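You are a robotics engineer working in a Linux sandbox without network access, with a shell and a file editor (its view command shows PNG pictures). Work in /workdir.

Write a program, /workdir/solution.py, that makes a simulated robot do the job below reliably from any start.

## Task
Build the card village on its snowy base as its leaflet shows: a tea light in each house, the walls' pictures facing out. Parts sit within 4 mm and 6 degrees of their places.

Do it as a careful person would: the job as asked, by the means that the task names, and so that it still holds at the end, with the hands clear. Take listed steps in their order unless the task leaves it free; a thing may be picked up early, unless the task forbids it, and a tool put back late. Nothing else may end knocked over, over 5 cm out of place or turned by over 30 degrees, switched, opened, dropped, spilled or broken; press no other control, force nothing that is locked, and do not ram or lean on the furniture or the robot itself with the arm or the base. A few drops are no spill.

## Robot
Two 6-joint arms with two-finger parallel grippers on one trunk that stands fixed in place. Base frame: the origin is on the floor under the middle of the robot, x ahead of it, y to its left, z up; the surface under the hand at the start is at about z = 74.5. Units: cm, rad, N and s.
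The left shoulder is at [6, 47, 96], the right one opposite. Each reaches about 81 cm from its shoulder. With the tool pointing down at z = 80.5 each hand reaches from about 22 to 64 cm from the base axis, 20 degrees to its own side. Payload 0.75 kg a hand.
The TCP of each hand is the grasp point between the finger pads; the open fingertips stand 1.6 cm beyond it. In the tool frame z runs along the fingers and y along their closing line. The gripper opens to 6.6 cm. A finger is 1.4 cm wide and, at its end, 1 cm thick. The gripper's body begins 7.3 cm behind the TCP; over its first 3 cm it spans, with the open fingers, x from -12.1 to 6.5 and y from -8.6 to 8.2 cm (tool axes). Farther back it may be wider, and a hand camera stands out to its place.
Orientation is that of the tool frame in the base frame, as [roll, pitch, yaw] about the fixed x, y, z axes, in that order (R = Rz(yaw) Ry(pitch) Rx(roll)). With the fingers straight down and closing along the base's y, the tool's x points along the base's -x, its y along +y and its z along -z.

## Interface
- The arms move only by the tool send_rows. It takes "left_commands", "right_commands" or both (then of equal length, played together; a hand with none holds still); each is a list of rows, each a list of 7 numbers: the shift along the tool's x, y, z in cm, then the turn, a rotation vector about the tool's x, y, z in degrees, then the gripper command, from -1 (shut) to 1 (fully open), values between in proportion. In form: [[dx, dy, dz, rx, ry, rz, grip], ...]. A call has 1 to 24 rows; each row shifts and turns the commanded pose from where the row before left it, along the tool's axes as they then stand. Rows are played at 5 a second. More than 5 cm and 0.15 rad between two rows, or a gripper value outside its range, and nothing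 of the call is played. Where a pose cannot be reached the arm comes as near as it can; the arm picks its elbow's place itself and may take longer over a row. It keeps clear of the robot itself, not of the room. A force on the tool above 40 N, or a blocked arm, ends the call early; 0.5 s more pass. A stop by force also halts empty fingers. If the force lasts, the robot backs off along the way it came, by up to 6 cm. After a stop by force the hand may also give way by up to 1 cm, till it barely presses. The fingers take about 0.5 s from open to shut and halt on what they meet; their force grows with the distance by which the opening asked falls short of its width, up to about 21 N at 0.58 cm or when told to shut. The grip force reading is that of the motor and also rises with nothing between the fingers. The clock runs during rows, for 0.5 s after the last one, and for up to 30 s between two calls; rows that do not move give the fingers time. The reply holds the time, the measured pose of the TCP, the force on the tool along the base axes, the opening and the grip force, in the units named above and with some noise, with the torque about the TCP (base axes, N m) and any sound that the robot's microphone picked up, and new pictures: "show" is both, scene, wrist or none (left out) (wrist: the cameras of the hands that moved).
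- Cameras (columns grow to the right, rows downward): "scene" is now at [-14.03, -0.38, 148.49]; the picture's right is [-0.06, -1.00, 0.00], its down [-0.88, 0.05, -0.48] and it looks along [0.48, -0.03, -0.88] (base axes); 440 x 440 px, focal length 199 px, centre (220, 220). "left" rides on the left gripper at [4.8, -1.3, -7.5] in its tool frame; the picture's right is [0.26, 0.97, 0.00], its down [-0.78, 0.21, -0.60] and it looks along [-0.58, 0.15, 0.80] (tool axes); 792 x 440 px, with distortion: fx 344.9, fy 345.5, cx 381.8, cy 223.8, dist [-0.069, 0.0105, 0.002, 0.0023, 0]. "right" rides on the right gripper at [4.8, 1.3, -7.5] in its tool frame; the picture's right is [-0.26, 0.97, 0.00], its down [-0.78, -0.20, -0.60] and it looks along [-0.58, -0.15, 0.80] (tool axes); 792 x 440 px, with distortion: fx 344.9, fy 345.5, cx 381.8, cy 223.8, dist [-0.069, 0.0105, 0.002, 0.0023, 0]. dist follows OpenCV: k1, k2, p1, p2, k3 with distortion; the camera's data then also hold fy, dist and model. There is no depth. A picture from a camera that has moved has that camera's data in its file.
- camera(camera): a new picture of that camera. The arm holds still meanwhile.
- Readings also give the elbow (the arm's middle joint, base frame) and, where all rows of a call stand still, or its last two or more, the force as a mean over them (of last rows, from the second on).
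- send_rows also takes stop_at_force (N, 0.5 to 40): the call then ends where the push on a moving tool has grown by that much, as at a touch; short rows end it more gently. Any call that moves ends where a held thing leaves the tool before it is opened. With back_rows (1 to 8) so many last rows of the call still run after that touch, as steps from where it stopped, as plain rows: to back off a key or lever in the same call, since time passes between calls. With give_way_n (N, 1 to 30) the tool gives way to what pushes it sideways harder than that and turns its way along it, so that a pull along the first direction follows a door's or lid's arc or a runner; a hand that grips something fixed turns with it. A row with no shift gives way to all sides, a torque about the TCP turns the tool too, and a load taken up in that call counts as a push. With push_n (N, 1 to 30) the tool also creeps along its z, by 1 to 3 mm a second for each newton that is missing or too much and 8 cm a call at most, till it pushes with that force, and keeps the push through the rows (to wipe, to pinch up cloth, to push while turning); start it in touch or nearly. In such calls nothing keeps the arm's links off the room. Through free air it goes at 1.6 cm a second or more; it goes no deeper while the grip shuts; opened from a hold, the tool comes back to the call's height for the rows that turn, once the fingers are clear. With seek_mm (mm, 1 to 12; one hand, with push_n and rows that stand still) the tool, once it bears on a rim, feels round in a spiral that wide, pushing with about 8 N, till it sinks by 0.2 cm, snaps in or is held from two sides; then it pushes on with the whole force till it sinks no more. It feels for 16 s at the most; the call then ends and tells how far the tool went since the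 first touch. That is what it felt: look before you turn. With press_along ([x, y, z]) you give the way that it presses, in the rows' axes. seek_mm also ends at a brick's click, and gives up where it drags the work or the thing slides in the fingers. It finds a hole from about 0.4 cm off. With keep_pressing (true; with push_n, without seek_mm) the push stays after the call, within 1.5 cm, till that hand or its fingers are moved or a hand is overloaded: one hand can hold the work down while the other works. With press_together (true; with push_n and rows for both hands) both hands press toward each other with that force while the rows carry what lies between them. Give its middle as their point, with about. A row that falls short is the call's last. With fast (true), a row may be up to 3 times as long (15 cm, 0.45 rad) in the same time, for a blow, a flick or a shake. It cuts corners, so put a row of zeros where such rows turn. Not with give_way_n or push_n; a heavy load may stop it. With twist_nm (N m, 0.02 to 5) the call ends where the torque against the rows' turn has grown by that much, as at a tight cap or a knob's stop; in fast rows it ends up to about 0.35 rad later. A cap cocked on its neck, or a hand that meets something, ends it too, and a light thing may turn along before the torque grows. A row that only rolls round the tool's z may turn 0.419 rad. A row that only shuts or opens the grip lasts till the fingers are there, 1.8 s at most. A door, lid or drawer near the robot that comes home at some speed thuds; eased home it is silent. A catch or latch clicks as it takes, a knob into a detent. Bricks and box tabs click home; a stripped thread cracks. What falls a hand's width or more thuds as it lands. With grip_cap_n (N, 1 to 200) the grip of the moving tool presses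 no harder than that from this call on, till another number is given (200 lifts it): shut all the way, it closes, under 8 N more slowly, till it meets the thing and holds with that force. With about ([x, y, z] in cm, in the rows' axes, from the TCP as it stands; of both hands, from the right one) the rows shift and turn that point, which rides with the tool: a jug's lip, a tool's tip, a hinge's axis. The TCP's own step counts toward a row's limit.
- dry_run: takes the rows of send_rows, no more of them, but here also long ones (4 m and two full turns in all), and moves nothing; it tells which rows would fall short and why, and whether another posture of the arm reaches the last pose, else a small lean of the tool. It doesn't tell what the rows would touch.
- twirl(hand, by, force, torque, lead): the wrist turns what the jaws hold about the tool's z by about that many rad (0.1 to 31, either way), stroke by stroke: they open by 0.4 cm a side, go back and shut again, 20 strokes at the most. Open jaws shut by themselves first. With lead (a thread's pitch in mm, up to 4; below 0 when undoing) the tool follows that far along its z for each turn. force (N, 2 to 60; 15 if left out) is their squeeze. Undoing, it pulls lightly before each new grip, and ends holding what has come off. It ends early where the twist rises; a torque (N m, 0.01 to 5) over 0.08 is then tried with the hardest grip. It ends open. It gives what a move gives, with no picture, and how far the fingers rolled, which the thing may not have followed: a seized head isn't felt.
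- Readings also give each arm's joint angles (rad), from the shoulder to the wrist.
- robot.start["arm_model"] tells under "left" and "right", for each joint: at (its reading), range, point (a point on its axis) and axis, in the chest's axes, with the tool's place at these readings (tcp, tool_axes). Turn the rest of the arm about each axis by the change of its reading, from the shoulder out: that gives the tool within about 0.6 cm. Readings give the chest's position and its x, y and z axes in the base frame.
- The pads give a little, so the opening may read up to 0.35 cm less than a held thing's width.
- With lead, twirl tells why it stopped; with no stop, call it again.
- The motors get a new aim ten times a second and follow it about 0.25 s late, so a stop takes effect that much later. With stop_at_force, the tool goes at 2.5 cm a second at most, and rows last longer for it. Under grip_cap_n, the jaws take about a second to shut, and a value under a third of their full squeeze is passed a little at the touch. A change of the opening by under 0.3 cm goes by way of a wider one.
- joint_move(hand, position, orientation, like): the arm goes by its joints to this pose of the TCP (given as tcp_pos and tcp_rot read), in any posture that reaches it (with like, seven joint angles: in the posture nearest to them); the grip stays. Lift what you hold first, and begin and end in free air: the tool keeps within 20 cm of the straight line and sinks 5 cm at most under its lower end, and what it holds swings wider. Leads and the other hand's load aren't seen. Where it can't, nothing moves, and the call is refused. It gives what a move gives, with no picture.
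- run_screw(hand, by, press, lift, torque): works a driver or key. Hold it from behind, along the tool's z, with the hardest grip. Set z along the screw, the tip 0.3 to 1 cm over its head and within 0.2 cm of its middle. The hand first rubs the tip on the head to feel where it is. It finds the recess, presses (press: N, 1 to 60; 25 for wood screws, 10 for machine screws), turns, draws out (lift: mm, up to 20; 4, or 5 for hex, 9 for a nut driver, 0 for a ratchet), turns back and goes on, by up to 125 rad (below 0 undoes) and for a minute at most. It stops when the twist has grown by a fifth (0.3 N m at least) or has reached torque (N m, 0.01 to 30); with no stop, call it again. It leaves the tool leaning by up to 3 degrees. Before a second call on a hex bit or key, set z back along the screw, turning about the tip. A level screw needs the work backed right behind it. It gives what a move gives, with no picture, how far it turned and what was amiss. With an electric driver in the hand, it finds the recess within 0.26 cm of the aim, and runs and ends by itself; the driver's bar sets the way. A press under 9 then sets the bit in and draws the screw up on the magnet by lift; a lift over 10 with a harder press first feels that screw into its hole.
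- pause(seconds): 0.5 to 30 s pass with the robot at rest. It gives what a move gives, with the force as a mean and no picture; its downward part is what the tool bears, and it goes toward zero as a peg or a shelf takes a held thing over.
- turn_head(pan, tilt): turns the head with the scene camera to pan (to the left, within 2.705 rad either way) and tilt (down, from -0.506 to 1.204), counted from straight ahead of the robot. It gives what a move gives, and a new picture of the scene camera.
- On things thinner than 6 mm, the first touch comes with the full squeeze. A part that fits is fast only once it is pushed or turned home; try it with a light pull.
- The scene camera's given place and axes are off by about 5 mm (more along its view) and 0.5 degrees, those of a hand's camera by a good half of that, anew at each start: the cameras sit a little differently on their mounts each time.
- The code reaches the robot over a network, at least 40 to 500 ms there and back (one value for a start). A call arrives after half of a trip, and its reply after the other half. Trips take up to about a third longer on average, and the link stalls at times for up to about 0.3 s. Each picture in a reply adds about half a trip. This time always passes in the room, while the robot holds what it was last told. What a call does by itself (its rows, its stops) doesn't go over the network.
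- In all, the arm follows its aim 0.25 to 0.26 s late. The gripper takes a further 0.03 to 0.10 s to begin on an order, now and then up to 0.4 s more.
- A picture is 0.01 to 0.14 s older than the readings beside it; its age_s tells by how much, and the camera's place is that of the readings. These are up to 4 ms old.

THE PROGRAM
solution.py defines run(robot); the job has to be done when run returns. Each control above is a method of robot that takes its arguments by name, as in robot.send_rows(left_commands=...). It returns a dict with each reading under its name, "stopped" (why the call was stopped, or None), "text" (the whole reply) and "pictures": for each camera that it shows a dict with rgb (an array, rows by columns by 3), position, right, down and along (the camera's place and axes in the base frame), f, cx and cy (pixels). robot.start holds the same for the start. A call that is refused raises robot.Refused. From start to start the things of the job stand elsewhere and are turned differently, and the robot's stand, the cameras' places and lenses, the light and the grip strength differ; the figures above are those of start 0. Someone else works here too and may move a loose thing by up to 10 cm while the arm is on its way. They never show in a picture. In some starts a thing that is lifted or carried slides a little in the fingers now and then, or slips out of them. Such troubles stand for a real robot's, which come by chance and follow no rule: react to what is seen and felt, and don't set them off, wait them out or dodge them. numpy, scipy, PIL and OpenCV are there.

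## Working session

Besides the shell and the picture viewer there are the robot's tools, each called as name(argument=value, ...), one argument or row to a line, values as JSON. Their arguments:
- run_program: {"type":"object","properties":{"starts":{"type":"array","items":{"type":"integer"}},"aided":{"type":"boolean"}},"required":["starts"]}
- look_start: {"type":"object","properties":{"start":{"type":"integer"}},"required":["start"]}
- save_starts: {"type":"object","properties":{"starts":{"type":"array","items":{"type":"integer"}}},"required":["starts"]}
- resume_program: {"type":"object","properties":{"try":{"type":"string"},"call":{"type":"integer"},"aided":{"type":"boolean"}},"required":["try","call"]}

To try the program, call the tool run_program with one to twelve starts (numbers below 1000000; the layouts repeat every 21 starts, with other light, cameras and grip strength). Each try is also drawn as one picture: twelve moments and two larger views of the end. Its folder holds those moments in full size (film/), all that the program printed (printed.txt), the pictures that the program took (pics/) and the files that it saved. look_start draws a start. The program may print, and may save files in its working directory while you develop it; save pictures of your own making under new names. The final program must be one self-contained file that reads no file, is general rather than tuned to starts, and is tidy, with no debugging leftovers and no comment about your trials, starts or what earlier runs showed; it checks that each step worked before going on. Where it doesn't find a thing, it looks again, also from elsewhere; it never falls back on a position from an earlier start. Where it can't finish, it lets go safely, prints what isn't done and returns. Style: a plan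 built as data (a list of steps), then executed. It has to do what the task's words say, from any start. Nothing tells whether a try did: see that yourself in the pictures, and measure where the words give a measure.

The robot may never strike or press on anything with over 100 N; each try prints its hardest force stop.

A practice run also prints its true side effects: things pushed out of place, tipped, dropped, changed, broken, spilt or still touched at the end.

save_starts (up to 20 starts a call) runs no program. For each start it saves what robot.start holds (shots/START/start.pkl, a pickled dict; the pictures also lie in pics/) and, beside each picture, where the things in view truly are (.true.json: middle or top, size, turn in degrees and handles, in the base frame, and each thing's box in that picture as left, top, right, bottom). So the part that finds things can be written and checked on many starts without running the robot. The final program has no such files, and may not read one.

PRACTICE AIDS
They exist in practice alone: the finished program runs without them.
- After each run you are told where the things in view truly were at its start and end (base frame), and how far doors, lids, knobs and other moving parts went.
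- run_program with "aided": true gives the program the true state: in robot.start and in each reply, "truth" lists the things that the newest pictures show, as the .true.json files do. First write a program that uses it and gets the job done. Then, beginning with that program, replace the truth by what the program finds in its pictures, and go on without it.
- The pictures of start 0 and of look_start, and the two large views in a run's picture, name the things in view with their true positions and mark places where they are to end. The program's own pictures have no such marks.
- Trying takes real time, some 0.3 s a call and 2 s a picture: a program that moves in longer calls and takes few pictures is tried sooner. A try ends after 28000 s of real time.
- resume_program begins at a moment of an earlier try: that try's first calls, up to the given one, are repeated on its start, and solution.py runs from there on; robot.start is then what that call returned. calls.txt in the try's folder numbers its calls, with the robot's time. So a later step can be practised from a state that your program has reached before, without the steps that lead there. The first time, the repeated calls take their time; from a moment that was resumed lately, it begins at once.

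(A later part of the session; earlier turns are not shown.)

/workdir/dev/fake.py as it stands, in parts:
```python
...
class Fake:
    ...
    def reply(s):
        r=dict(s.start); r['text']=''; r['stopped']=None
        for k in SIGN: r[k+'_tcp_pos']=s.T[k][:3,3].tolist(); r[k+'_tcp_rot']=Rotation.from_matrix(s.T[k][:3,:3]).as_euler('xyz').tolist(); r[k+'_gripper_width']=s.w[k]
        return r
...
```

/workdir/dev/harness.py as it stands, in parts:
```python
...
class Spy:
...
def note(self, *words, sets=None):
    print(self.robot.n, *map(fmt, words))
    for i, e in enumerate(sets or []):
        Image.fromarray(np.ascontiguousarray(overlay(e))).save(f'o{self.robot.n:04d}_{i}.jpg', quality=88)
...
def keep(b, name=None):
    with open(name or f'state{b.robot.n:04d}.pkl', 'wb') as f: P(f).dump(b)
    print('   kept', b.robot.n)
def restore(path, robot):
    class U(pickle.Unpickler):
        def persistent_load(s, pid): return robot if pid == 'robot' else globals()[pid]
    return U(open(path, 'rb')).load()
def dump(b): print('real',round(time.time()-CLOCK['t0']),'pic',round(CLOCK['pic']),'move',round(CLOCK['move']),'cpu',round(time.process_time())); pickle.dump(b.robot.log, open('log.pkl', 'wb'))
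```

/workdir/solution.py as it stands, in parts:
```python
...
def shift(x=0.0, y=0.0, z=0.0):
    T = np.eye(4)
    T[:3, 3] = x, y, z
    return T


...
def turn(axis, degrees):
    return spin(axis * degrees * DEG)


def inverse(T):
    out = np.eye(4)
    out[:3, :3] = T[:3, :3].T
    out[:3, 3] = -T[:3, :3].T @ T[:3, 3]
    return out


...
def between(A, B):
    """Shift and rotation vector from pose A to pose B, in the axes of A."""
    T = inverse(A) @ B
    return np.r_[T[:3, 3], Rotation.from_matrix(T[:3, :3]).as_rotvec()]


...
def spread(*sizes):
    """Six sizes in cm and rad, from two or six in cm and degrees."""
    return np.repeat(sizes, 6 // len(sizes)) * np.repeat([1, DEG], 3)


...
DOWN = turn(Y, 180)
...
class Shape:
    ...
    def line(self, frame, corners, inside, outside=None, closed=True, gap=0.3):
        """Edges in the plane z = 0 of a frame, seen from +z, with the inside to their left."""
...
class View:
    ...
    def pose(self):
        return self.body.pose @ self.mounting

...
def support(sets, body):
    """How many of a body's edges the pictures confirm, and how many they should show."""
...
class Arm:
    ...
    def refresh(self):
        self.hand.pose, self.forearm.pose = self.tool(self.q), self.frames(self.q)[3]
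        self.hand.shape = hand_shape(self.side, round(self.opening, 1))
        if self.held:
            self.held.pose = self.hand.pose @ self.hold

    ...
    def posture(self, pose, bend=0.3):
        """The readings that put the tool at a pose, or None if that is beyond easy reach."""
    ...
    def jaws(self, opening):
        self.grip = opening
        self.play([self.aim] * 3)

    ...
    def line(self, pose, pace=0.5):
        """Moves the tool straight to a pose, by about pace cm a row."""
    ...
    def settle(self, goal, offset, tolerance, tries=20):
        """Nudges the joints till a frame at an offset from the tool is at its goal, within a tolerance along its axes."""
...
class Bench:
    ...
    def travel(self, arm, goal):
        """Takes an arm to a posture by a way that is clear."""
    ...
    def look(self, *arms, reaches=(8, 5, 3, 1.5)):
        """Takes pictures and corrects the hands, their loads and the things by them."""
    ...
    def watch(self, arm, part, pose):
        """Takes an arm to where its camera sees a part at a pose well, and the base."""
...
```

```bash
cd /workdir && cat src/e_arm.py src/f_bench.py
```

```text
# ---------------------------------------------------------------- one arm

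class Trouble(Exception):
    """A step did not go as it should."""


def read_pose(reply, side):
    T = shift(*reply[side + "_tcp_pos"])
    T[:3, :3] = Rotation.from_euler("xyz", reply[side + "_tcp_rot"]).as_matrix()
    return T


class Arm:
    """An arm with soft joints, whose readings are corrected by what its camera sees."""

    # Likely sizes of the errors: joint zeros, the shoulder's place, the camera's seat.
    DOUBT = np.r_[np.array([1.2, 1, 1.5, 3, 3, 3]) * DEG, 1.2, 1.2, 0.4, spread(0.35, 0.35)]

    def __init__(self, robot, side):
        self.robot, self.side = robot, side
        self.errors, self.sightings, self.trim = np.zeros(15), [], np.eye(4)
        self.lead = np.array([[5, -4, -7, 3, 2, 4], [-6, -32, -20, -4, -8, -7]]) / 1000    # aim less reading, each way
        self.hand, self.forearm = Body(side + " hand", np.eye(4)), Body(side + " forearm", np.eye(4), forearm_shape())
        self.grip, self.held, self.hold = OPEN, None, None
        self.read(robot.start)
        self.aim = self.q

    def read(self, reply):
        self.reply = reply
        self.q = joints_for(self.side, read_pose(reply, self.side))
        if self.q is None:
            self.q = np.delete(reply[self.side + "_joint angles"], 2)
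        self.opening = reply[self.side + "_gripper_width"]
        self.refresh()

    def refresh(self):
        self.hand.pose, self.forearm.pose = self.tool(self.q), self.frames(self.q)[3]
        self.hand.shape = hand_shape(self.side, round(self.opening, 1))
        if self.held:
            self.held.pose = self.hand.pose @ self.hold

    def frames(self, q):
        return self.trim @ shift(*self.errors[6:9]) @ np.array(chain(self.side, q + self.errors[:6]))

    def tool(self, q):
        return self.frames(q)[-1]

    @property
    def mounting(self):
        return mount(self.side) @ step(self.errors[9:])

    def posture(self, pose, bend=0.3):
        """The readings that put the tool at a pose, or None if that is beyond easy reach."""
        q = joints_for(self.side, inverse(self.trim @ shift(*self.errors[6:9])) @ pose)
        if q is None:
            return None
        q = q - self.errors[:6]
        easy = q[2] > UPPER_BEND + bend and q[4] > bend and (abs(q - LIMITS.mean(1)) < np.ptp(LIMITS, axis=1) / 2 - bend / 6).all()
        return q if easy else None

    def calibrate(self):
        """Finds the errors that best explain where the camera was seen to be at each reading."""
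        def misfit(e):
            rows = [between(shift(*e[6:9]) @ forward(self.side, q + e[:6]) @ mount(self.side) @ step(e[9:]), view.pose)
                    / spread(0.06, 0.12) for q, view in self.sightings]
            return np.concatenate(rows + [e / self.DOUBT])
        self.errors = least_squares(misfit, self.errors, loss="soft_l1", f_scale=2, x_scale=self.DOUBT, ftol=1e-4).x
        self.refresh()

    def anchor(self):
        """Makes the commanded pose a known one."""
        position, orientation = (list(self.reply[f"{self.side}_tcp_{name}"]) for name in ("pos", "rot"))
        self.aim = self.q
        self.read(self.robot.joint_move(hand=self.side, position=position, orientation=orientation))

    def row(self, twist):
        return [*map(float, twist / spread(1, 1)), float(np.clip(2 * self.grip / OPEN - 1, -1, 1))]

    def play(self, aims, **options):
        """Sends the joints through these aims."""
        rows, last = [], self.aim
        for aim in aims:
            distance, angle = apart(forward(self.side, last), forward(self.side, aim))
            stops = [forward(self.side, q) for q in np.linspace(last, aim, 2 + int(max(distance / 4.5, angle / 7.5)))]
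            rows += [self.row(twist) for twist in map(between, stops, stops[1:])]
            last = aim
        for first in range(0, len(rows), 24):
            reply = self.robot.send_rows(**{self.side + "_commands": rows[first:first + 24]}, **options)
            self.read(reply)
            if reply["stopped"] or "out of reach" in reply["text"]:
                self.anchor()
                raise Trouble(f"the {self.side} arm was stopped: {reply['stopped'] or 'out of reach'}")
        self.aim = last

    def jaws(self, opening):
        self.grip = opening
        self.play([self.aim] * 3)

    def follow(self, path):
        """Goes through these readings, aiming past them by as much as the joints trail."""
        path = np.array(path)
        ways = np.tanh(np.diff(path, axis=0, prepend=[self.q]) / 0.001)
        lead, aims = np.clip(self.aim - self.q, self.lead[1], self.lead[0]), []
        for q, way in zip(path, ways):
            lead = lead + abs(way) * (np.where(way > 0, *self.lead) - lead)
            aims.append(q + lead)
        self.play(aims)

    def line(self, pose, pace=0.5):
        """Moves the tool straight to a pose, by about pace cm a row."""
        distance, angle = apart(self.hand.pose, pose)
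        count = int(max(distance, angle / 5) / pace) + 1
        path = [self.posture(blend(self.hand.pose, pose, (i + 1) / count), 0.1) for i in range(count)]
        if any(q is None for q in path) or abs(np.diff([self.q] + path, axis=0)).max() > 0.5:
            raise Trouble(f"the {self.side} arm cannot go straight there")
        self.follow(path)

    def settle(self, goal, offset, tolerance, tries=20):
        """Nudges the joints till a frame at an offset from the tool is at its goal, within a tolerance along its axes."""
        tolerance, grain = spread(*tolerance), np.array([3, 3, 3, 0.6, 0.6, 1.2]) * DEG
        for _ in range(tries):
            error = between(self.hand.pose @ offset, goal) / tolerance
            if abs(error).max() < 1:
                return True
            J = adjoint(inverse(offset)) @ jacobian(self.side, self.q + self.errors[:6]) / tolerance[:, None]
            change = np.linalg.solve(J.T @ J + np.diag(grain ** -2.0), J.T @ error)
            way = np.sign(change) * (abs(change) * np.linalg.norm(J, axis=0) > 0.4)
            further = np.maximum(way * (self.aim - self.q), way * np.where(way > 0, *self.lead))
            before = self.q
            self.play([np.where(way, self.q + change + way * further, self.aim)])
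            for row, sign in enumerate((1, -1)):
                moved = (way == sign) & (sign * (self.q - before) > 0.001)
                self.lead[row, moved] += 0.3 * np.clip(self.aim - self.q - self.lead[row], -0.01, 0.01)[moved]
        return False


# ---------------------------------------------------------------- the bench: seeing and moving among the things

LEDGE = 18.8, 84.0      # front edge and top of the robot's own platform
ROBOT = np.vstack([box(LEDGE[:1], range(-60, 61), LEDGE[1:])]
                  + [shoulder(side) + box(range(-9, 10, 3), range(-9, 10, 3), range(-12, 7, 3)) for side in SIGN])


class Bench:
    """Keeps track of the things on the table and moves the hands among them."""

    def __init__(self, robot):
        self.robot = robot
        self.arms = [Arm(robot, side) for side in SIGN]
        self.lenses = dict(robot.start["pictures"])
        self.balance = dict.fromkeys(self.lenses, np.ones(3))
        self.dice = np.random.default_rng(0)
        self.base = self.rack = None
        self.floor = TABLE + 12       # till the things are found, the hands stay above them all
        self.parts, self.clutter = [], np.zeros((0, 3))

    def other(self, arm):
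        return self.arms[1 - self.arms.index(arm)]

    @property
    def things(self):
        return [thing for thing in (self.base, self.rack) if thing] + self.parts

    # ---- room to move

    def obstacles(self, *ignored):
        ignored += tuple(arm.held for arm in self.arms)
        return np.vstack([ROBOT, self.clutter] + [apply(b.pose, b.shape.dots) for b in self.things if b not in ignored])

    def gauge(self, arm, *ignored):
        """A function that tells how much room an arm has in a posture, with its load."""
        other = self.other(arm)
        points = self.obstacles(*ignored)
        neighbour = np.vstack([apply(b.pose, b.shape.dots) for b in (other.hand, other.forearm, other.held) if b])

        def room(q):
            frames = arm.frames(q)
            moving = [(arm.hand.shape, frames[-1]), (arm.forearm.shape, frames[3])]
            if arm.held:
                moving.append((arm.held.shape, frames[-1] @ arm.hold))
            corners = np.vstack([apply(pose, shape.corners) for shape, pose in moving])
            gaps = [min(shape.gap(pose, points), shape.gap(pose, neighbour) - 1.5) for shape, pose in moving]
            return min(*gaps, corners[:, 2].min() - self.floor, (corners[:, ::2] - LEDGE).max(1).min())
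        return room

    def detours(self, arm, goal):
        """Lists of postures to pass on the way: none at first, then ever wider ones."""
        yield []
        ends = arm.hand.pose, arm.tool(goal)
        for attempt in range(400):
            vias = []
            for end, q in zip(ends, (arm.q, goal)):
                size = min(6 + attempt / 4, 25)
                home = unit((shoulder(arm.side) - end[:3, 3]) * (1, 1, 0))
                move = size * (self.dice.uniform(0.2, 1) * Z + self.dice.uniform(0, 0.8) * home + self.dice.normal(0, 0.15, 3))
                via = arm.posture(shift(*move) @ end)
                if via is not None and abs(via - q).max() < 2:
                    vias.append(via)
            if vias:
                yield vias

    def travel(self, arm, goal):
        """Takes an arm to a posture by a way that is clear."""
        room = self.gauge(arm)
        ends = [(arm.tool(q), min(room(q), 2.2)) for q in (arm.q, goal)]

        def clear(q):
            pose = arm.tool(q)
            wanted = min(gap - 0.3 + 0.2 * np.dot(apart(pose, end), (1, 0.1)) for end, gap in ends)
            return room(q) > min(wanted, 2.2)

        for vias in self.detours(arm, goal):
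            path = []
            for a, b in zip([arm.q] + vias, vias + [goal]):
                count = int(abs(b - a) @ (50, 50, 45, 15, 25, 10) / 2.5) + 1
                path += list(np.linspace(a, b, count + 1)[1:])
            if all(map(clear, path[3::6] + path)):
                ease = np.linspace(0, np.pi, int(len(path) * 0.8) + 4)[1:]
                stops = np.array([arm.q] + path)
                arm.follow(np.array([np.interp((1 - np.cos(ease)) / 2 * len(path), range(len(stops)), column)
                                     for column in stops.T]).T)
                return
        raise Trouble(f"no clear way for the {arm.side} hand")

    def park(self, arm):
        goal = arm.posture(shift(27, 33 * SIGN[arm.side], 104) @ turn(Z, -25 * SIGN[arm.side]) @ DOWN)
        if abs(goal - arm.q).max() > 0.15:
            self.travel(arm, goal)

    # ---- seeing

    def imagine(self, arm, q):
        """The view that an arm's camera has in a posture."""
        hand = Body(arm.hand.name, arm.tool(q), arm.hand.shape)
        others = [Body(b.name, b.pose, b.shape) for b in (self.other(arm).hand, self.other(arm).forearm)]
        return View(self.lenses[arm.side], hand, arm.mounting, self.balance[arm.side], [hand] + others)

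    def shoot(self, *arms):
        """New pictures from hands that stand still."""
        reply = self.robot.send_rows(show="wrist", **{arm.side + "_commands": [arm.row(np.zeros(6))] for arm in arms})
        self.lenses.update(reply["pictures"])
        for arm in self.arms:
            arm.read(reply)
        return [self.imagine(arm, arm.q) for arm in arms]

    def viewpoints(self, arm, target, distances, elevations, count):
        """Postures, well clear of everything, from which an arm's camera looks at a point."""
        room, found = self.gauge(arm), []
        for _ in range(count * 60):
            heading, roll = self.dice.uniform(0, 360, 2)
            look = turn(Z, heading) @ turn(Y, 90 + self.dice.uniform(*elevations)) @ turn(Z, roll)
            camera = shift(*target) @ look @ shift(z=-self.dice.uniform(*distances)) @ turn(X, -16)
            q = arm.posture(camera @ inverse(arm.mounting), 0.45)
            if q is not None and abs(q[3]) < 1.7 and abs(q[5]) < 2.6 and room(q) > 2.4:
                found.append(q)
                if len(found) == count:
                    break
        return found

    def whiten(self, view, name):
        """Sets a camera's colour balance by the snow on the base."""
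        spots = self.base.shape.patches
        points = apply(self.base.pose, spots[(spots[:, 6:9] == WHITE).all(1), :3])
        pixels = view.pixels(points)
        seen = view.shows(pixels) & ~view.hidden(points, np.vstack([apply(b.pose, b.shape.triangles) for b in view.arms + self.parts]))
        if seen.sum() >= 5:
            self.balance[name] = view.balance * WHITE / np.percentile(view.colours(pixels[seen][None])[0], 65, axis=0)

    def calibrate(self, arm, wanted=6):
        """Looks at the base from several sides, to learn where the arm truly is at its readings."""
        known = np.diag(Arm.DOUBT ** -2.0)
        for _ in range(2 * wanted):
            if len(arm.sightings) >= wanted:
                return
            first = not arm.sightings
            places = self.viewpoints(arm, self.base.pose[:3, 3] + (2, 3 * SIGN[arm.side], 0),
                                     (30, 36) if first else (22, 34), (55, 85) if first else (35, 85), 40)
            gains = []
            for q in places:
                J = np.c_[jacobian(arm.side, q), np.r_[arm.tool(q)[:3, :3].T, np.zeros((3, 3))], adjoint(arm.mounting)]
                gains.append(J.T @ (J / spread(0.06, 0.12)[:, None] ** 2))
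            best = int(np.argmax([np.linalg.slogdet(known + gain)[1] for gain in gains]))
            self.travel(arm, places[best])
            view, = self.shoot(arm)
            guess = view.body.pose
            across, down = slide(view, self.things, self.parts, 64 if len(arm.sightings) < 2 else 24) / view.focal
            view.body.pose = view.pose @ spin([down, -across, 0]) @ inverse(view.mounting)
            ties = [Tie(view.body, guess, (1.5, 6))] + self.ties([thing for thing in self.things if thing is not self.base])
            sets, _ = fit([view], self.things, self.parts, ties, (16, 10, 6, 4, 2.5, 1.5))
            good, total = support(sets, self.base)
            self.note("calibrate", arm.side, good, total, apart(guess, view.body.pose), sets=sets)
            if good > max(150, 0.5 * total):
                self.whiten(view, arm.side)
                known = known + gains[best]
                arm.sightings.append((arm.q, view))
                arm.calibrate()
        raise Trouble(f"the {arm.side} camera does not find the base")

    def ties(self, things):
        """What is known of where things are before a picture is taken."""
        ties = []
        for thing in things:
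            if thing.seat is not None:
                board, offset = thing.seat
                ties.append(Tie(thing, offset, (0.05, 0.03, 0.05, 1.5, 0.3, 0.3), board))
            else:
                yaw = np.arctan2(thing.pose[1, 0], thing.pose[0, 0]) / DEG
                ties.append(Tie(thing, shift(*thing.pose[:2, 3], thing.level) @ turn(Z, yaw),
                                (thing.doubt, thing.doubt, 0.02, 0.05, 0.05, thing.doubt * thing.swing)))
        return ties

    def note(self, *words, sets=None):
        pass

    def look(self, *arms, reaches=(8, 5, 3, 1.5)):
        """Takes pictures and corrects the hands, their loads and the things by them."""
        views = self.shoot(*arms)
        hands = {arm: view.body for arm, view in zip(arms, views)}
        ties = [Tie(hand, hand.pose, (0.12, 0.2)) for hand in hands.values()]
        ties += self.ties([thing for thing in self.things if all(thing is not arm.held for arm in self.arms)])
        for arm in self.arms:
            if arm.held:
                ties.append(Tie(arm.held, arm.hold if arm in hands else arm.held.pose, (0.3, 0.1, 0.3, 1.5, 3, 1.5), hands.get(arm)))
        sets, covariance = fit(views, self.things, self.parts, ties, reaches)
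        for arm, hand in hands.items():
            arm.trim = hand.pose @ inverse(arm.hand.pose) @ arm.trim
        for arm in self.arms:
            if arm.held:
                arm.hold = inverse(arm.tool(arm.q)) @ arm.held.pose
            arm.refresh()
        return sets, covariance

    def watch(self, arm, part, pose):
        """Takes an arm to where its camera sees a part at a pose well, and the base."""
        places = self.viewpoints(arm, apply(pose, (0, 0, 1.5)), (17, 26), (15, 60), 40)
        edges = part.shape.edges[::3]
        points, normals = apply(pose, edges[:, :3]), edges[:, 6:9] @ pose[:3, :3].T
        marks = apply(self.base.pose, self.base.shape.edges[::12, :3])
        triangles = np.vstack([apply(b.pose, b.shape.triangles) for b in self.parts if b is not part])

        def worth(q):
            view = self.imagine(arm, q)
            blockers = np.vstack([triangles] + [apply(b.pose, b.shape.triangles) for b in view.arms])
            seen, known = (view.shows(view.pixels(p), 15) & ~view.hidden(p, blockers) for p in (points, marks))
            rays = view.pose[:3, 3] - points
            facing = np.clip((unit(rays) * normals).sum(1), 0, 0.6)
            return (seen * facing / np.linalg.norm(rays, axis=1)).sum() * min(known.sum() + 5, 25) / (1 + 0.05 * abs(q - arm.q).sum())
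        if not places:
            raise Trouble(f"the {arm.side} hand has no place to watch from")
        self.travel(arm, max(places, key=worth))
```

```bash
cd /workdir && for f in harness e6 e8 dry fake sh layouts plan0 common; do echo "#### $f"; cat dev/$f.py; done; ls runs/012_start0 runs/012_start0/*/ | head -60
```

```text
#### harness


import pickle, time, os
from PIL import Image
np.set_printoptions(suppress=True, precision=2, linewidth=200)
def overlay(edges, k=2):
    im = cv2.resize(np.clip(edges.view.image,0,255).astype(np.uint8), None, fx=k, fy=k, interpolation=cv2.INTER_CUBIC)
    e, _, pts = edges.errors(); px = edges.view.pixels(pts)
    for p, w, x in zip(px, edges.weight, e):
        c = (0,255,0) if w > 0 and abs(x) < 1 else (255,255,0) if w > 0 else (255,0,255)
        cv2.circle(im, tuple(int(round(v*16)) for v in (p+0.5)*k-0.5), 16, c, -1, cv2.LINE_AA, 4)
    return im[::-1, ::-1] if edges.view.size[0] > 500 else im
CLOCK=dict(pic=0,move=0,t0=time.time())
class Spy:
    def __init__(s, robot, n=0): s.r, s.n, s.start, s.Refused, s.log, s.last = robot, n, robot.start, robot.Refused, [], robot.start
    def __getattr__(s, name):
        if name.startswith('__'): raise AttributeError(name)
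        f = getattr(s.r, name)
        def g(**kw):
            t=time.time(); out = f(**kw); CLOCK['pic' if out.get('pictures') else 'move']+=time.time()-t; s.n += 1; s.last = out
            s.log.append((s.n, name, kw, {k: v for k, v in out.items() if k not in ('pictures', 'text', 'truth')}))
            for l in out['text'].split('\n'):
                if not l.startswith(('left_', 'right_', 'clock', 'chest', 'head pan')) and 'joints allow' not in l and l.strip() and name != 'camera' and name != 'turn_head': print('   !', s.n, l[:200])
            return out
        return g
def fmt(w):
    if isinstance(w, (tuple, list, np.ndarray)):
        try: return '[' + ' '.join(f'{float(x):.2f}' for x in w) + ']'
        except Exception: return str(w)
    return f'{w:.2f}' if isinstance(w, (float, np.floating)) else str(w)
def note(self, *words, sets=None):
    print(self.robot.n, *map(fmt, words))
    for i, e in enumerate(sets or []):
        Image.fromarray(np.ascontiguousarray(overlay(e))).save(f'o{self.robot.n:04d}_{i}.jpg', quality=88)
Bench.note = note
CLASSES = {}
class P(pickle.Pickler):
    def persistent_id(s, o):
        if isinstance(o, Spy): return 'robot'
        if isinstance(o, type) and globals().get(o.__name__) is o and o.__module__ == Bench.__module__: return o.__name__
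def keep(b, name=None):
    with open(name or f'state{b.robot.n:04d}.pkl', 'wb') as f: P(f).dump(b)
    print('   kept', b.robot.n)
def restore(path, robot):
    class U(pickle.Unpickler):
        def persistent_load(s, pid): return robot if pid == 'robot' else globals()[pid]
    return U(open(path, 'rb')).load()
def dump(b): print('real',round(time.time()-CLOCK['t0']),'pic',round(CLOCK['pic']),'move',round(CLOCK['move']),'cpu',round(time.process_time())); pickle.dump(b.robot.log, open('log.pkl', 'wb'))
#### e6

front=[('window','red'),('short',None),('window','blue'),('door','red'),('short',None),('window','red')]
back=[('door','blue'),('tall',None),('gable','red'),('window','blue'),('gable','blue'),('tall',None)]
seats=[(k,-22.05+8.4*i,-3.1) for i,k in enumerate(front)]+[(k,-19.95+8.4*i,3.1) for i,k in enumerate(back)]
def from_truth(b, truth):
    t=[t for t in truth if t['name']=='village base'][0]
    b.base=Body('base',shift(*t['centre'][:2],TABLE+BOARD)@turn(Z,t['yaw']),base_shape()); b.base.level=TABLE+BOARD
    g={t['size'][2]:np.array(t['centre'][:2]) for t in truth if t['name']=='gable wall'}
    d={t['size'][2]:np.array(t['centre'][:2]) for t in truth if t['name']=='door wall'}
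    v=g[11.0]-d[11.0]; R=shift(*g[9.0],TABLE+BOARD)@turn(Z,np.degrees(np.arctan2(v[1],v[0])))@shift(3.15,-3.1)
    sh=Shape(); sh.hulls.append(ConvexHull(box((-26.5,26.5),(-5.5,5.5),(-0.01,0))))
    b.rack=Body('rack',R,sh); b.rack.level=TABLE+BOARD; b.rack.doubt=0.1
    for k,u,v in seats:
        off=shift(u,v,-0.8 if k[0]=='tall' else 0)
        c=Body(f'{k[1]} {k[0]}',R@off,card_shape(*k)); c.seat=(b.rack,off); c.kind,c.colour=k; b.parts.append(c)
    for t in truth:
        if t['name'] in('snowy roof','battery tea light'):
            c=Body(t['name'],shift(*t['centre'][:2],TABLE)@turn(Z,t['yaw']),roof_shape() if 'roof' in t['name'] else light_shape()); c.kind='roof' if 'roof' in t['name'] else 'light'; c.swing=10; b.parts.append(c)
    b.clutter=apply(R,[(u,17+h*0.35,h-1.4) for u in range(-26,22) for h in range(0,26)]+[(u,v,4) for u in range(-50,-30) for v in range(-22,5)])
def run(robot):
    robot=Spy(robot); b=Bench(robot); from_truth(b,robot.start['truth'])
    t0=time.time()
    for a in b.arms: a.anchor()
    b.park(b.arms[1])
    for a in b.arms:
        b.calibrate(a); print(a.errors[:6]/DEG,a.errors[6:12],a.errors[12:]/DEG,b.balance[a.side],time.time()-t0)
        b.park(a)
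    b.floor=TABLE; keep(b); dump(b)
#### e8

def tw(A,B): return between(A,B)/spread(1,1)
def experiment(b):
    L,R=b.arms; c=b.parts[6]; b.base.doubt=0.03; b.rack.doubt=0.03
    g=shift(0,0,8.5)@turn(Y,-10)@DOWN
    print('cam side',apply(c.pose@g,(4.8,0,-7.5)))
    L.jaws(2.0)
    b.travel(L,L.posture(c.pose@g@shift(z=-4.5)))
    sets,cov=b.look(L); b.note('pre',support(sets,c),tw(np.eye(4),L.trim),sets=sets)
    L.line(c.pose@g); b.note('line',tw(L.hand.pose,c.pose@g))
    n=b.robot.n; ok=L.settle(c.pose@g,np.eye(4),(0.2,0.1,0.2,1,2,1)); b.note('settle',ok,b.robot.n-n,tw(L.hand.pose,c.pose@g))
    L.jaws(0); b.note('shut',L.opening,L.reply['left_grip_force'],tw(L.hand.pose,c.pose@g),L.reply['left_force'])
    L.held,L.hold=c,inverse(L.hand.pose)@c.pose; home=c.pose; c.seat=None
    sets,cov=b.look(L); b.note('held',support(sets,c),tw(inverse(g),L.hold),sets=sets)
    for h in (0.5,1.2,2.5):
        L.line(shift(z=h)@home@inverse(L.hold)); b.note('lift',h,L.opening,tw(home,c.pose),L.reply['left_force'])
    sets,cov=b.look(L); b.note('lifted',support(sets,c),tw(inverse(g),L.hold),sets=sets)
    goal=b.base.pose@shift(4.9,1.2-2.95); L.trim=np.eye(4); L.refresh()
    print('goal posture',L.posture(goal@inverse(L.hold)))
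    b.travel(L,L.posture(shift(z=3.5)@goal@inverse(L.hold)))
    b.watch(R,c,shift(z=2)@goal)
    for k in range(2):
        sets,cov=b.look(L,R); b.note('hover',support(sets[:1],c),support(sets[1:],c),tw(inverse(g),L.hold),np.sqrt(np.diag(cov[c]))/spread(1,1),tw(goal,c.pose),sets=sets)
    keep(b)
def run(robot):
    robot=Spy(robot,55); b=restore('/workdir/runs/011_start0/state0055.pkl',robot)
    try: experiment(b)
    finally: dump(b)
#### dry
# run solution.py's experiment on the kinematic stand-in, from a kept state
import os,sys; os.chdir('/workdir')
exec(open('dev/fake.py').read())
exec(open('dev/harness.py').read()); exec(open(sys.argv[1]).read())
F=Fake(int(sys.argv[3]) if len(sys.argv)>3 else 0); b=restore(sys.argv[2],Spy(F))
for a in b.arms: F.T[a.side]=forward(a.side,a.aim); F.w[a.side]=a.opening
os.chdir('tmp'); experiment(b)
#### fake
# kinematic stand-in, to catch plain errors before a try
exec(open('dev/layouts.py').read().split("if __name__=='__main__':\n    ims")[0])
class Fake:
    Refused=RuntimeError
    def __init__(s,n):
        s.start=pickle.load(open(f'shots/{n}/start.pkl','rb')); s.start['truth']=truth(n); s.T={k:rd(s.start,k) for k in SIGN}; s.w=dict.fromkeys(SIGN,6.6)
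    def reply(s):
        r=dict(s.start); r['text']=''; r['stopped']=None
        for k in SIGN: r[k+'_tcp_pos']=s.T[k][:3,3].tolist(); r[k+'_tcp_rot']=Rotation.from_matrix(s.T[k][:3,:3]).as_euler('xyz').tolist(); r[k+'_gripper_width']=s.w[k]
        return r
    def joint_move(s,**k): return s.reply()
    def camera(s,**k): return s.reply()
    def send_rows(s,**k):
        for side in SIGN:
            for row in k.get(side+'_commands',[]):
                assert np.linalg.norm(row[:3])<5 and np.linalg.norm(row[3:6])<8.59, row
                s.T[side]=s.T[side]@step(np.array(row[:6])*spread(1,1)); s.w[side]=max(0.3,(row[6]+1)*3.3)
        return s.reply()
#### sh
import sys, numpy as np
from PIL import Image
# sh.py cols scale crop(x0,y0,x1,y1 or -) files...
cols, scale, crop, files = int(sys.argv[1]), float(sys.argv[2]), sys.argv[3], sys.argv[4:]
ims=[]
for f in files:
    im=Image.open(f).convert('RGB')
    if f.endswith(('left.png','right.png')): im=im.rotate(180).resize((1584,880),Image.LANCZOS)
    if crop!='-': im=im.crop(tuple(map(int,crop.split(','))))
    ims.append(im.resize((int(im.size[0]*scale),int(im.size[1]*scale)),Image.LANCZOS))
w,h=max(i.size[0] for i in ims),max(i.size[1] for i in ims)
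W=Image.new('RGB',(cols*w,((len(ims)+cols-1)//cols)*h))
for i,im in enumerate(ims): W.paste(im,((i%cols)*w,(i//cols)*h))
W.save('/workdir/tmp/b.png')
#### layouts
exec(open('dev/id1.py').read().split("if __name__")[0])
def truth(s):
    tr=[]
    for c in ('scene','left','right'):
        for t in json.load(open(f'shots/{s}/pics/000_{c}.true.json'))['things']:
            if not any(t['centre']==u['centre'] for u in tr): tr.append(t)
    return tr
def pic_pose(p):
    T=shift(*p['position']); u,_,v=np.linalg.svd(np.array([p['right'],p['down'],p['along']]).T); T[:3,:3]=u@v; return T
if __name__=='__main__':
    ims=[]
    for s in range(20):
        tr=truth(s); base,rack,cards=world(tr)
        loc=lambda n:[(tuple(apply(inverse(rack.pose),t['centre'])[:2].round(1).tolist()),round((t['yaw']-np.degrees(np.arctan2(rack.pose[1,0],rack.pose[0,0])))%180)) for t in tr if t['name']==n]
        print(s,'rack',rack.pose[:2,3].round(1),np.degrees(np.arctan2(rack.pose[1,0],rack.pose[0,0])).round(1),'base',loc('village base'),'lights',[a for a,b in loc('battery tea light')],'roofs',loc('snowy roof'))
        st=pickle.load(open(f'shots/{s}/start.pkl','rb')); p=st['pictures']['scene']
        v=View(p,Body('c',pic_pose(p)),np.eye(4))
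        U,V=np.meshgrid(np.arange(-48,48,0.25),np.arange(45,-32,-0.25))
        im=v.colours(v.pixels(apply(rack.pose,np.stack([U,V,U*0-1.4],-1)))).clip(0,255).astype(np.uint8)
        for vv in (10,20): cv2.line(im,(0,(45-vv)*4),(384,(45-vv)*4),(0,255,0),1)
        cv2.putText(im,str(s),(3,18),0,0.6,(255,255,0),2); ims.append(im)
    save(np.vstack([np.hstack(ims[i:i+4]) for i in range(0,20,4)]),'tmp/b.png')
#### plan0
exec(open('dev/layouts.py').read().split("if __name__=='__main__':\n    ims")[0])
LEAF=[17.5,18,17,17,14,16,21,15,16,11,20,12,15,11,12,12,19,18,19,14]
def posture(side,T):
    q=joints_for(side,T)
    if q is None or q[2]<UPPER_BEND+0.35 or q[4]<0.3 or (q<LIMITS[:,0]+0.05).any() or (q>LIMITS[:,1]-0.04).any(): return None
    return q
def pinch(kind,colour):
    return {'door':EAVES.get(colour,0)+1.5,'gable':EAVES.get(colour,0)+1.5,'window':EAVES.get(colour,0)-0.5,'short':5.3,'tall':7.7}[kind]
order=[6,9,8,10,3,0,5,2,1,4,7,11]
order=[6,3,8,10,0,5,2,9,1,4,7,11]
for s in range(20):
    tr=truth(s); base,rack,cards=world(tr)
    leaf=apply(rack.pose,[(u,LEAF[s]+h*0.35,h-1.4) for u in range(-26,22) for h in range(0,26)])
    left=list(range(12)); out=[]
    for grp in ([6,3,8,10],[0,5,2,9],[1,4],[7,11]):
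      for i in grp:
        k=seats[i][0]; c=cards[i]
        pts=np.vstack([leaf]+[apply(cards[j].pose,cards[j].shape.dots) for j in left if j!=i])
        best=None
        for lean in (0,5,10,15,20):
            for at in range(0,70,5):
                for side,g in SIGN.items():
                    for flip in (0,180):
                        for px in (0,1.2) if k[1] else (0,):
                            T=c.pose@shift(-g*px,0,pinch(*k)-(px*0.6 if k[0]!='window' else 0))@turn(Y,-g*at)@turn(X,lean)@turn(Z,flip)@DOWN
                            if posture(side,T) is None: continue
                            gap=hand_shape(side,1.6).gap(T,pts)
                            if gap>0.5 and best is None: best=f'{side[0]}{at}'+(f'/{lean}' if lean else '')
                if best: break
            if best: break
        out.append(f'{best or "----":7}'); left.remove(i)
    print(f'{s:2}',' '.join(out))
print([seats[i][0] for i in [6,3,8,10,0,5,2,9,1,4,7,11]])
#### common
import sys, pickle, glob, json, time
from PIL import Image
for _f in sorted(glob.glob('/workdir/src/[a-z]_*.py')): exec(compile(open(_f).read(), _f, 'exec'))
np.set_printoptions(suppress=True, precision=3, linewidth=220)
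def rd(r, side):
    T = shift(*r[side+'_tcp_pos']); T[:3,:3] = Rotation.from_euler('xyz', r[side+'_tcp_rot']).as_matrix(); return T
def save(im, name='tmp/a.png'): Image.fromarray(np.ascontiguousarray(np.clip(im,0,255).astype(np.uint8))).save(name)
def overlay(edges, k=2):
    im = cv2.resize(np.clip(edges.view.image,0,255).astype(np.uint8), None, fx=k, fy=k, interpolation=cv2.INTER_CUBIC)
    e, _, pts = edges.errors(); px = edges.view.pixels(pts)
    for p, w, x in zip(px, edges.weight, e):
        c = (0,255,0) if w > 0 and abs(x) < 1 else (255,255,0) if w > 0 else (255,0,255)
        cv2.circle(im, tuple(int(round(v*16)) for v in (p+0.5)*k-0.5), 16, c, -1, cv2.LINE_AA, 4)
    return im
runs/012_start0:
calls.txt
film
film.png
log.pkl
o0059_0.jpg
o0063_0.jpg
o0067_0.jpg
pics
printed.txt
solution.py

runs/012_start0/film/:
00_0s.png
01_24s.png
02_38s.png
03_60s.png
04_75s.png
05_97s.png
06_110s.png
07_137s.png
08_153s.png
09_185s.png
10_210s.png
11_239s.png

runs/012_start0/pics/:
086_left.json
086_left.png
090_left.json
090_left.png
095_left.json
095_left.png
```

View /workdir/start0/pics/000_scene.png

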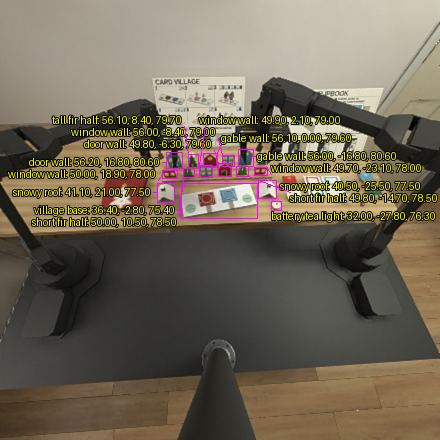

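View /workdir/runs/012_start0/film.png

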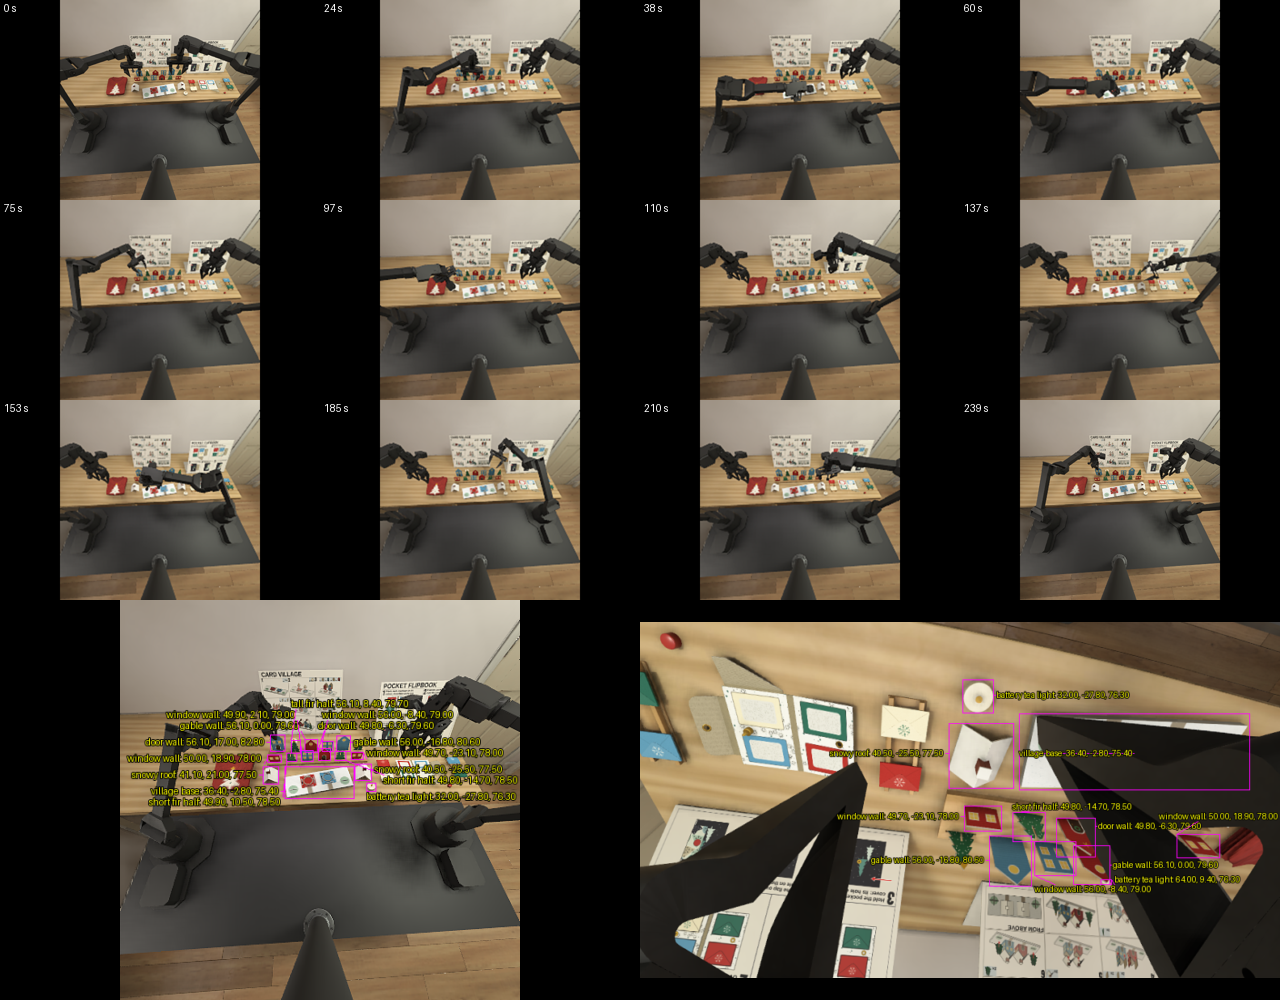

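```bash
cd /workdir && cat runs/012_start0/printed.txt | head -40; cat dev/id1.py; cat shots/0/pics/000_scene.true.json | head -c 3000
```

```text
cam side [56.15 22.88 90.94]
59 pre [126.00 176.00] [-0.17 0.38 -0.12 0.20 0.04 -0.03]
60 line [-0.07 -0.17 -0.07 0.35 -0.13 0.03]
61 settle True 1 [-0.01 0.09 -0.19 -0.07 -0.25 -0.09]
62 shut 0.23 21.00 [0.03 0.06 -0.24 0.30 -0.07 -0.25] [9.00 -4.70 -1.00]
63 held [89.00 121.00] [-0.03 0.02 0.31 0.15 -0.13 -0.09]
64 lift 0.50 0.23 [-0.02 -0.04 0.49 0.12 0.10 -0.05] [-7.30 2.90 1.00]
65 lift 1.20 0.23 [-0.16 -0.10 0.82 -0.27 0.34 0.09] [0.20 -0.40 -4.40]
66 lift 2.50 0.23 [-0.16 -0.16 2.16 -0.78 0.40 -0.03] [0.30 -0.40 -3.90]
67 lifted [98.00 121.00] [-0.05 0.01 0.35 0.11 -0.22 -0.06]
goal posture [ 1.07  1.05  0.59  0.05  1.31 -0.36]
real 218 pic 8 move 22 cpu 3
Traceback (most recent call last):
  File "solution.py", line 1017, in run
    try: experiment(b)
         ~~~~~~~~~~^^^
  File "solution.py", line 1010, in experiment
    b.travel(L,L.posture(shift(z=3.5)@goal@inverse(L.hold)))
    ~~~~~~~~^^^^^^^^^^^^^^^^^^^^^^^^^^^^^^^^^^^^^^^^^^^^^^^^
  File "solution.py", line 797, in travel
    ends = [(arm.tool(q), min(room(q), 2.2)) for q in (arm.q, goal)]
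             ~~~~~~~~^^^
  File "solution.py", line 638, in tool
    return self.frames(q)[-1]
           ~~~~~~~~~~~^^^
  File "solution.py", line 635, in frames
    return self.trim @ shift(*self.errors[6:9]) @ np.array(chain(self.side, q + self.errors[:6]))
                                                                            ~~^~~~~~~~~~~~~~~~~
TypeError: unsupported operand type(s) for +: 'NoneType' and 'float'
exec(open('dev/common.py').read())
front=[('window','red'),('short',None),('window','blue'),('door','red'),('short',None),('window','red')]
back=[('door','blue'),('tall',None),('gable','red'),('window','blue'),('gable','blue'),('tall',None)]
seats=[(k,-22.05+8.4*i,-3.1) for i,k in enumerate(front)]+[(k,-19.95+8.4*i,3.1) for i,k in enumerate(back)]
def world(truth):
    b=[t for t in truth if t['name']=='village base'][0]
    base=Body('base',shift(*b['centre'][:2],TABLE+BOARD)@turn(Z,b['yaw']),base_shape())
    g={t['size'][2]:np.array(t['centre'][:2]) for t in truth if t['name']=='gable wall'}
    d={t['size'][2]:np.array(t['centre'][:2]) for t in truth if t['name']=='door wall'}
    v=g[11.0]-d[11.0]; R=shift(*g[9.0],TABLE+BOARD)@turn(Z,np.degrees(np.arctan2(v[1],v[0])))@shift(3.15,-3.1)
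    rack=Body('rack',R)
    cards=[Body(str(k),R@shift(u,v,-0.8 if k[0]=='tall' else 0),card_shape(*k)) for k,u,v in seats]
    return base,rack,cards
if __name__=='__main__':
  for s in (0,1,9):
    L=pickle.load(open(f'runs/006_start{s}/log.pkl','rb'))
    tr=[]
    for c in ('scene','left','right'): tr+=json.load(open(f'shots/{s}/pics/000_{c}.true.json'))['things']
    base,rack,cards=world(tr); out=[]; t0=time.time()
    offs=[inverse(rack.pose)@c.pose for c in cards]
    for i,l in enumerate(L):
        side=l['side']; pic=l['r'].get('pictures',{}).get(side)
        if pic is None: continue
        T=rd(l['r'],side); hand=Body('hand',T); v=View(pic,hand,mount(side))
        d=slide(v,[base]+cards,cards,48)/v.focal
        hand.pose=T@v.mounting@spin([d[1],-d[0],0])@inverse(v.mounting)
        ties=[Tie(hand,T,(1.5,6)),Tie(rack,rack.pose,(0.05,0.05,0.01,0.01,0.01,0.1))]+[Tie(c,o,(0.03,0.02,0.01,1,0.1,0.2),rack) for c,o in zip(cards,offs)]
        sets,cov=fit([v],[base]+cards,cards,ties,(16,10,6,4,2.5,1.5))
        sp=support(sets,base); e=between(T,hand.pose)
        Cm=np.eye(4); Cm[:3,:3]=l['R']; Cm[:3,3]=l['p']
        out.append(dict(side=side,tag=l['tag'],T=T,true=hand.pose,cov=cov[hand],q=np.delete(l['r'][side+'_joint angles'],2),cmd=Cm,sp=sp,F=l['r'][side+'_force']))
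        if s==0 and i<24 or sp[0]<0.45*sp[1]: print(s,i,side,l['tag'],sp,e[:3],e[3:]/DEG,np.sqrt(np.diag(cov[hand]))[:3])
        if s==1 and i==3: save(overlay(sets[0]))
    print(time.time()-t0)
    pickle.dump(out,open(f'tmp/id{s}.pkl','wb'))
{"time_s": 0.0, "things": [{"name": "village base", "centre": [36.4, -2.8, 75.4], "size": [32.0, 11.5, 1.8], "yaw": -81.0, "tilt": 0, "foot_top_z": [74.5, 76.3], "box": [181, 183, 257, 218]}, {"name": "battery tea light", "centre": [64.0, 9.4, 76.3], "size": [3.8, 3.8, 3.6], "yaw": 20.0, "tilt": 0, "foot_top_z": [74.5, 78.1]}, {"name": "snowy roof", "centre": [41.1, 21.0, 77.5], "size": [7.6, 7.6, 6.1], "yaw": -87.0, "tilt": 0, "foot_top_z": [74.5, 80.6], "box": [157, 183, 174, 202]}, {"name": "door wall", "centre": [49.8, -6.3, 79.6], "size": [6.2, 0.3, 9.0], "yaw": -90.0, "tilt": 0, "foot_top_z": [75.1, 84.1], "box": [218, 163, 231, 176]}, {"name": "gable wall", "centre": [56.1, 0.0, 79.6], "size": [6.2, 0.3, 9.0], "yaw": -90.0, "tilt": 0, "foot_top_z": [75.1, 84.1], "box": [203, 153, 217, 167]}, {"name": "window wall", "centre": [50.0, 18.9, 78.0], "size": [5.5, 0.3, 5.8], "yaw": -90.0, "tilt": 0, "foot_top_z": [75.1, 80.9], "box": [162, 170, 177, 178]}, {"name": "window wall", "centre": [49.7, -23.1, 78.0], "size": [5.5, 0.3, 5.8], "yaw": -90.0, "tilt": 0, "foot_top_z": [75.1, 80.9], "box": [254, 167, 267, 175]}, {"name": "battery tea light", "centre": [32.0, -27.8, 76.3], "size": [3.8, 3.8, 3.6], "yaw": -111.0, "tilt": 0, "foot_top_z": [74.5, 78.1], "box": [271, 201, 281, 210]}, {"name": "snowy roof", "centre": [40.5, -25.5, 77.5], "size": [7.6, 7.6, 6.1], "yaw": -95.0, "tilt": 0, "foot_top_z": [74.5, 80.6], "box": [258, 180, 276, 198]}, {"name": "door wall", "centre": [56.2, 16.8, 80.6], "size": [6.2, 0.3, 11.0], "yaw": -90.0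, "tilt": 0, "foot_top_z": [75.1, 86.1], "box": [166, 152, 182, 168]}, {"name": "gable wall", "centre": [56.0, -16.8, 80.6], "size": [6.2, 0.3, 11.0], "yaw": -90.0, "tilt": 0, "foot_top_z": [75.1, 86.1], "box": [238, 149, 253, 166]}, {"name": "window wall", "centre": [56.0, -8.4, 79.0], "size": [5.5, 0.3, 7.8], "yaw": -90.0, "tilt": 0, "foot_top_z": [75.1, 82.9], "box": [222, 155, 234, 166]}, {"name": "window wall", "centre": [49.9, 2.1, 79.0], "size": [5.5, 0.3, 7.8], "yaw": -90.0, "tilt": 0, "foot_top_z": [75.1, 82.9], "box": [199, 165, 212, 177]}, {"name": "short fir half", "centre": [50.0, 10.5, 78.5], "size": [5.4, 0.3, 6.8], "yaw": -90.0, "tilt": 0, "foot_top_z": [75.1, 82.0], "box": [183, 168, 194, 177]}, {"name": "tall fir half", "centre": [56.1, 8.4, 79.7], "size": [5.4, 0.3, 9.2], "yaw": -90.0, "tilt": 0, "foot_top_z": [75.1, 84.3], "box": [188, 154, 198, 168]}, {"name": "short fir half", "centre": [49.8, -14.7, 78.5], "size": [5.4, 0.3, 6.8], "yaw": -90.0, "tilt": 0, "foot_top_z": [75.1, 82.0], "box": [236, 166, 248, 176]}]}
```

```bash
cd /workdir && cat > dev/e9.py <<'EOF'

def tw(A,B): return between(A,B)/spread(1,1)
def experiment(b):
    L,R=b.arms; c=b.parts[6]; b.base.doubt=0.03; b.rack.doubt=0.03
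    g=shift(0,0,8.5)@turn(Y,-30)@DOWN
    L.jaws(2.0)
    b.travel(L,L.posture(c.pose@g@shift(z=-4.5)))
    sets,cov=b.look(L); b.note('pre',support(sets,c),tw(np.eye(4),L.trim),sets=sets)
    L.line(c.pose@g); b.note('line',tw(L.hand.pose,c.pose@g))
    n=b.robot.n; ok=L.settle(c.pose@g,np.eye(4),(0.2,0.1,0.2,1,2,1)); b.note('settle',ok,b.robot.n-n,tw(L.hand.pose,c.pose@g))
    L.jaws(0); b.note('shut',L.opening,L.reply['left_grip_force'],tw(L.hand.pose,c.pose@g),L.reply['left_force'])
    L.held,L.hold=c,inverse(L.hand.pose)@c.pose; home=c.pose; c.seat=None
    L.line(shift(z=2.5)@home@inverse(L.hold)); b.note('lift',L.opening,tw(home,c.pose),L.reply['left_force'])
    sets,cov=b.look(L); b.note('lifted',support(sets,c),tw(inverse(g),L.hold),sets=sets)
    goal=b.base.pose@shift(4.9,1.2-2.95); L.trim=np.eye(4); L.refresh()
    print('goal posture',L.posture(goal@inverse(L.hold)))
    b.travel(L,L.posture(shift(z=3)@goal@inverse(L.hold)))
    b.watch(R,c,shift(z=2)@goal)
    for k in range(2):
        sets,cov=b.look(L,R); b.note('hover',support(sets[:1],c),support(sets[1:],c),tw(inverse(g),L.hold),np.sqrt(np.diag(cov[c]))/spread(1,1),tw(goal,c.pose),sets=sets)
    L.line(shift(z=1.2)@goal@inverse(L.hold)); b.note('low',tw(goal,c.pose))
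    sets,cov=b.look(L,R); goal=b.base.pose@shift(4.9,1.2-2.95); b.note('low',support(sets[:1],c),support(sets[1:],c),tw(inverse(g),L.hold),np.sqrt(np.diag(cov[c]))/spread(1,1),tw(goal,c.pose),sets=sets)
    keep(b)
def run(robot):
    robot=Spy(robot,55); b=restore('/workdir/runs/011_start0/state0055.pkl',robot)
    try: experiment(b)
    finally: dump(b)
EOF
python dev/dry.py dev/e9.py runs/011_start0/state0055.pkl 2>&1 | tail -20; cat src/*.py dev/harness.py dev/e9.py > solution.py
```

```text
4 pre [0.00 45.00] [0.04 0.00 -0.02 0.00 -0.02 0.00]
5 line [0.92 -0.58 0.49 1.38 0.73 -0.57]
11 settle True 6 [0.17 0.04 -0.00 0.28 0.17 0.23]
12 shut 0.30 0.00 [0.17 0.04 -0.00 0.28 0.17 0.23] [0.00 -0.60 -0.90]
13 lift 0.30 [0.36 1.08 4.97 2.63 -0.91 0.07] [0.00 -0.60 -0.90]
14 lifted [2.00 111.00] [-0.16 0.00 -0.10 0.24 0.29 -0.21]
goal posture [ 1.03  0.77  1.2   0.29  0.66 -0.58]
20 hover [1.00 112.00] [0.00 161.00] [-0.16 0.00 -0.10 0.30 0.30 -0.19] [0.31 0.11 0.31 0.90 2.98 1.45] [0.89 0.35 4.07 0.86 -1.57 0.15]
21 hover [1.00 111.00] [1.00 160.00] [-0.09 0.00 -0.06 0.25 0.62 -0.11] [0.24 0.11 0.27 0.87 2.57 1.43] [0.96 0.35 4.11 0.81 -1.24 0.23]
22 low [0.40 0.31 1.71 0.47 -0.92 -0.03]
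23 low [1.00 111.00] [2.00 161.00] [-0.10 0.00 -0.06 0.25 0.57 -0.12] [0.20 0.14 0.31 0.87 2.59 1.45] [0.47 0.29 1.81 0.45 -1.07 -0.06]
   kept 23
```

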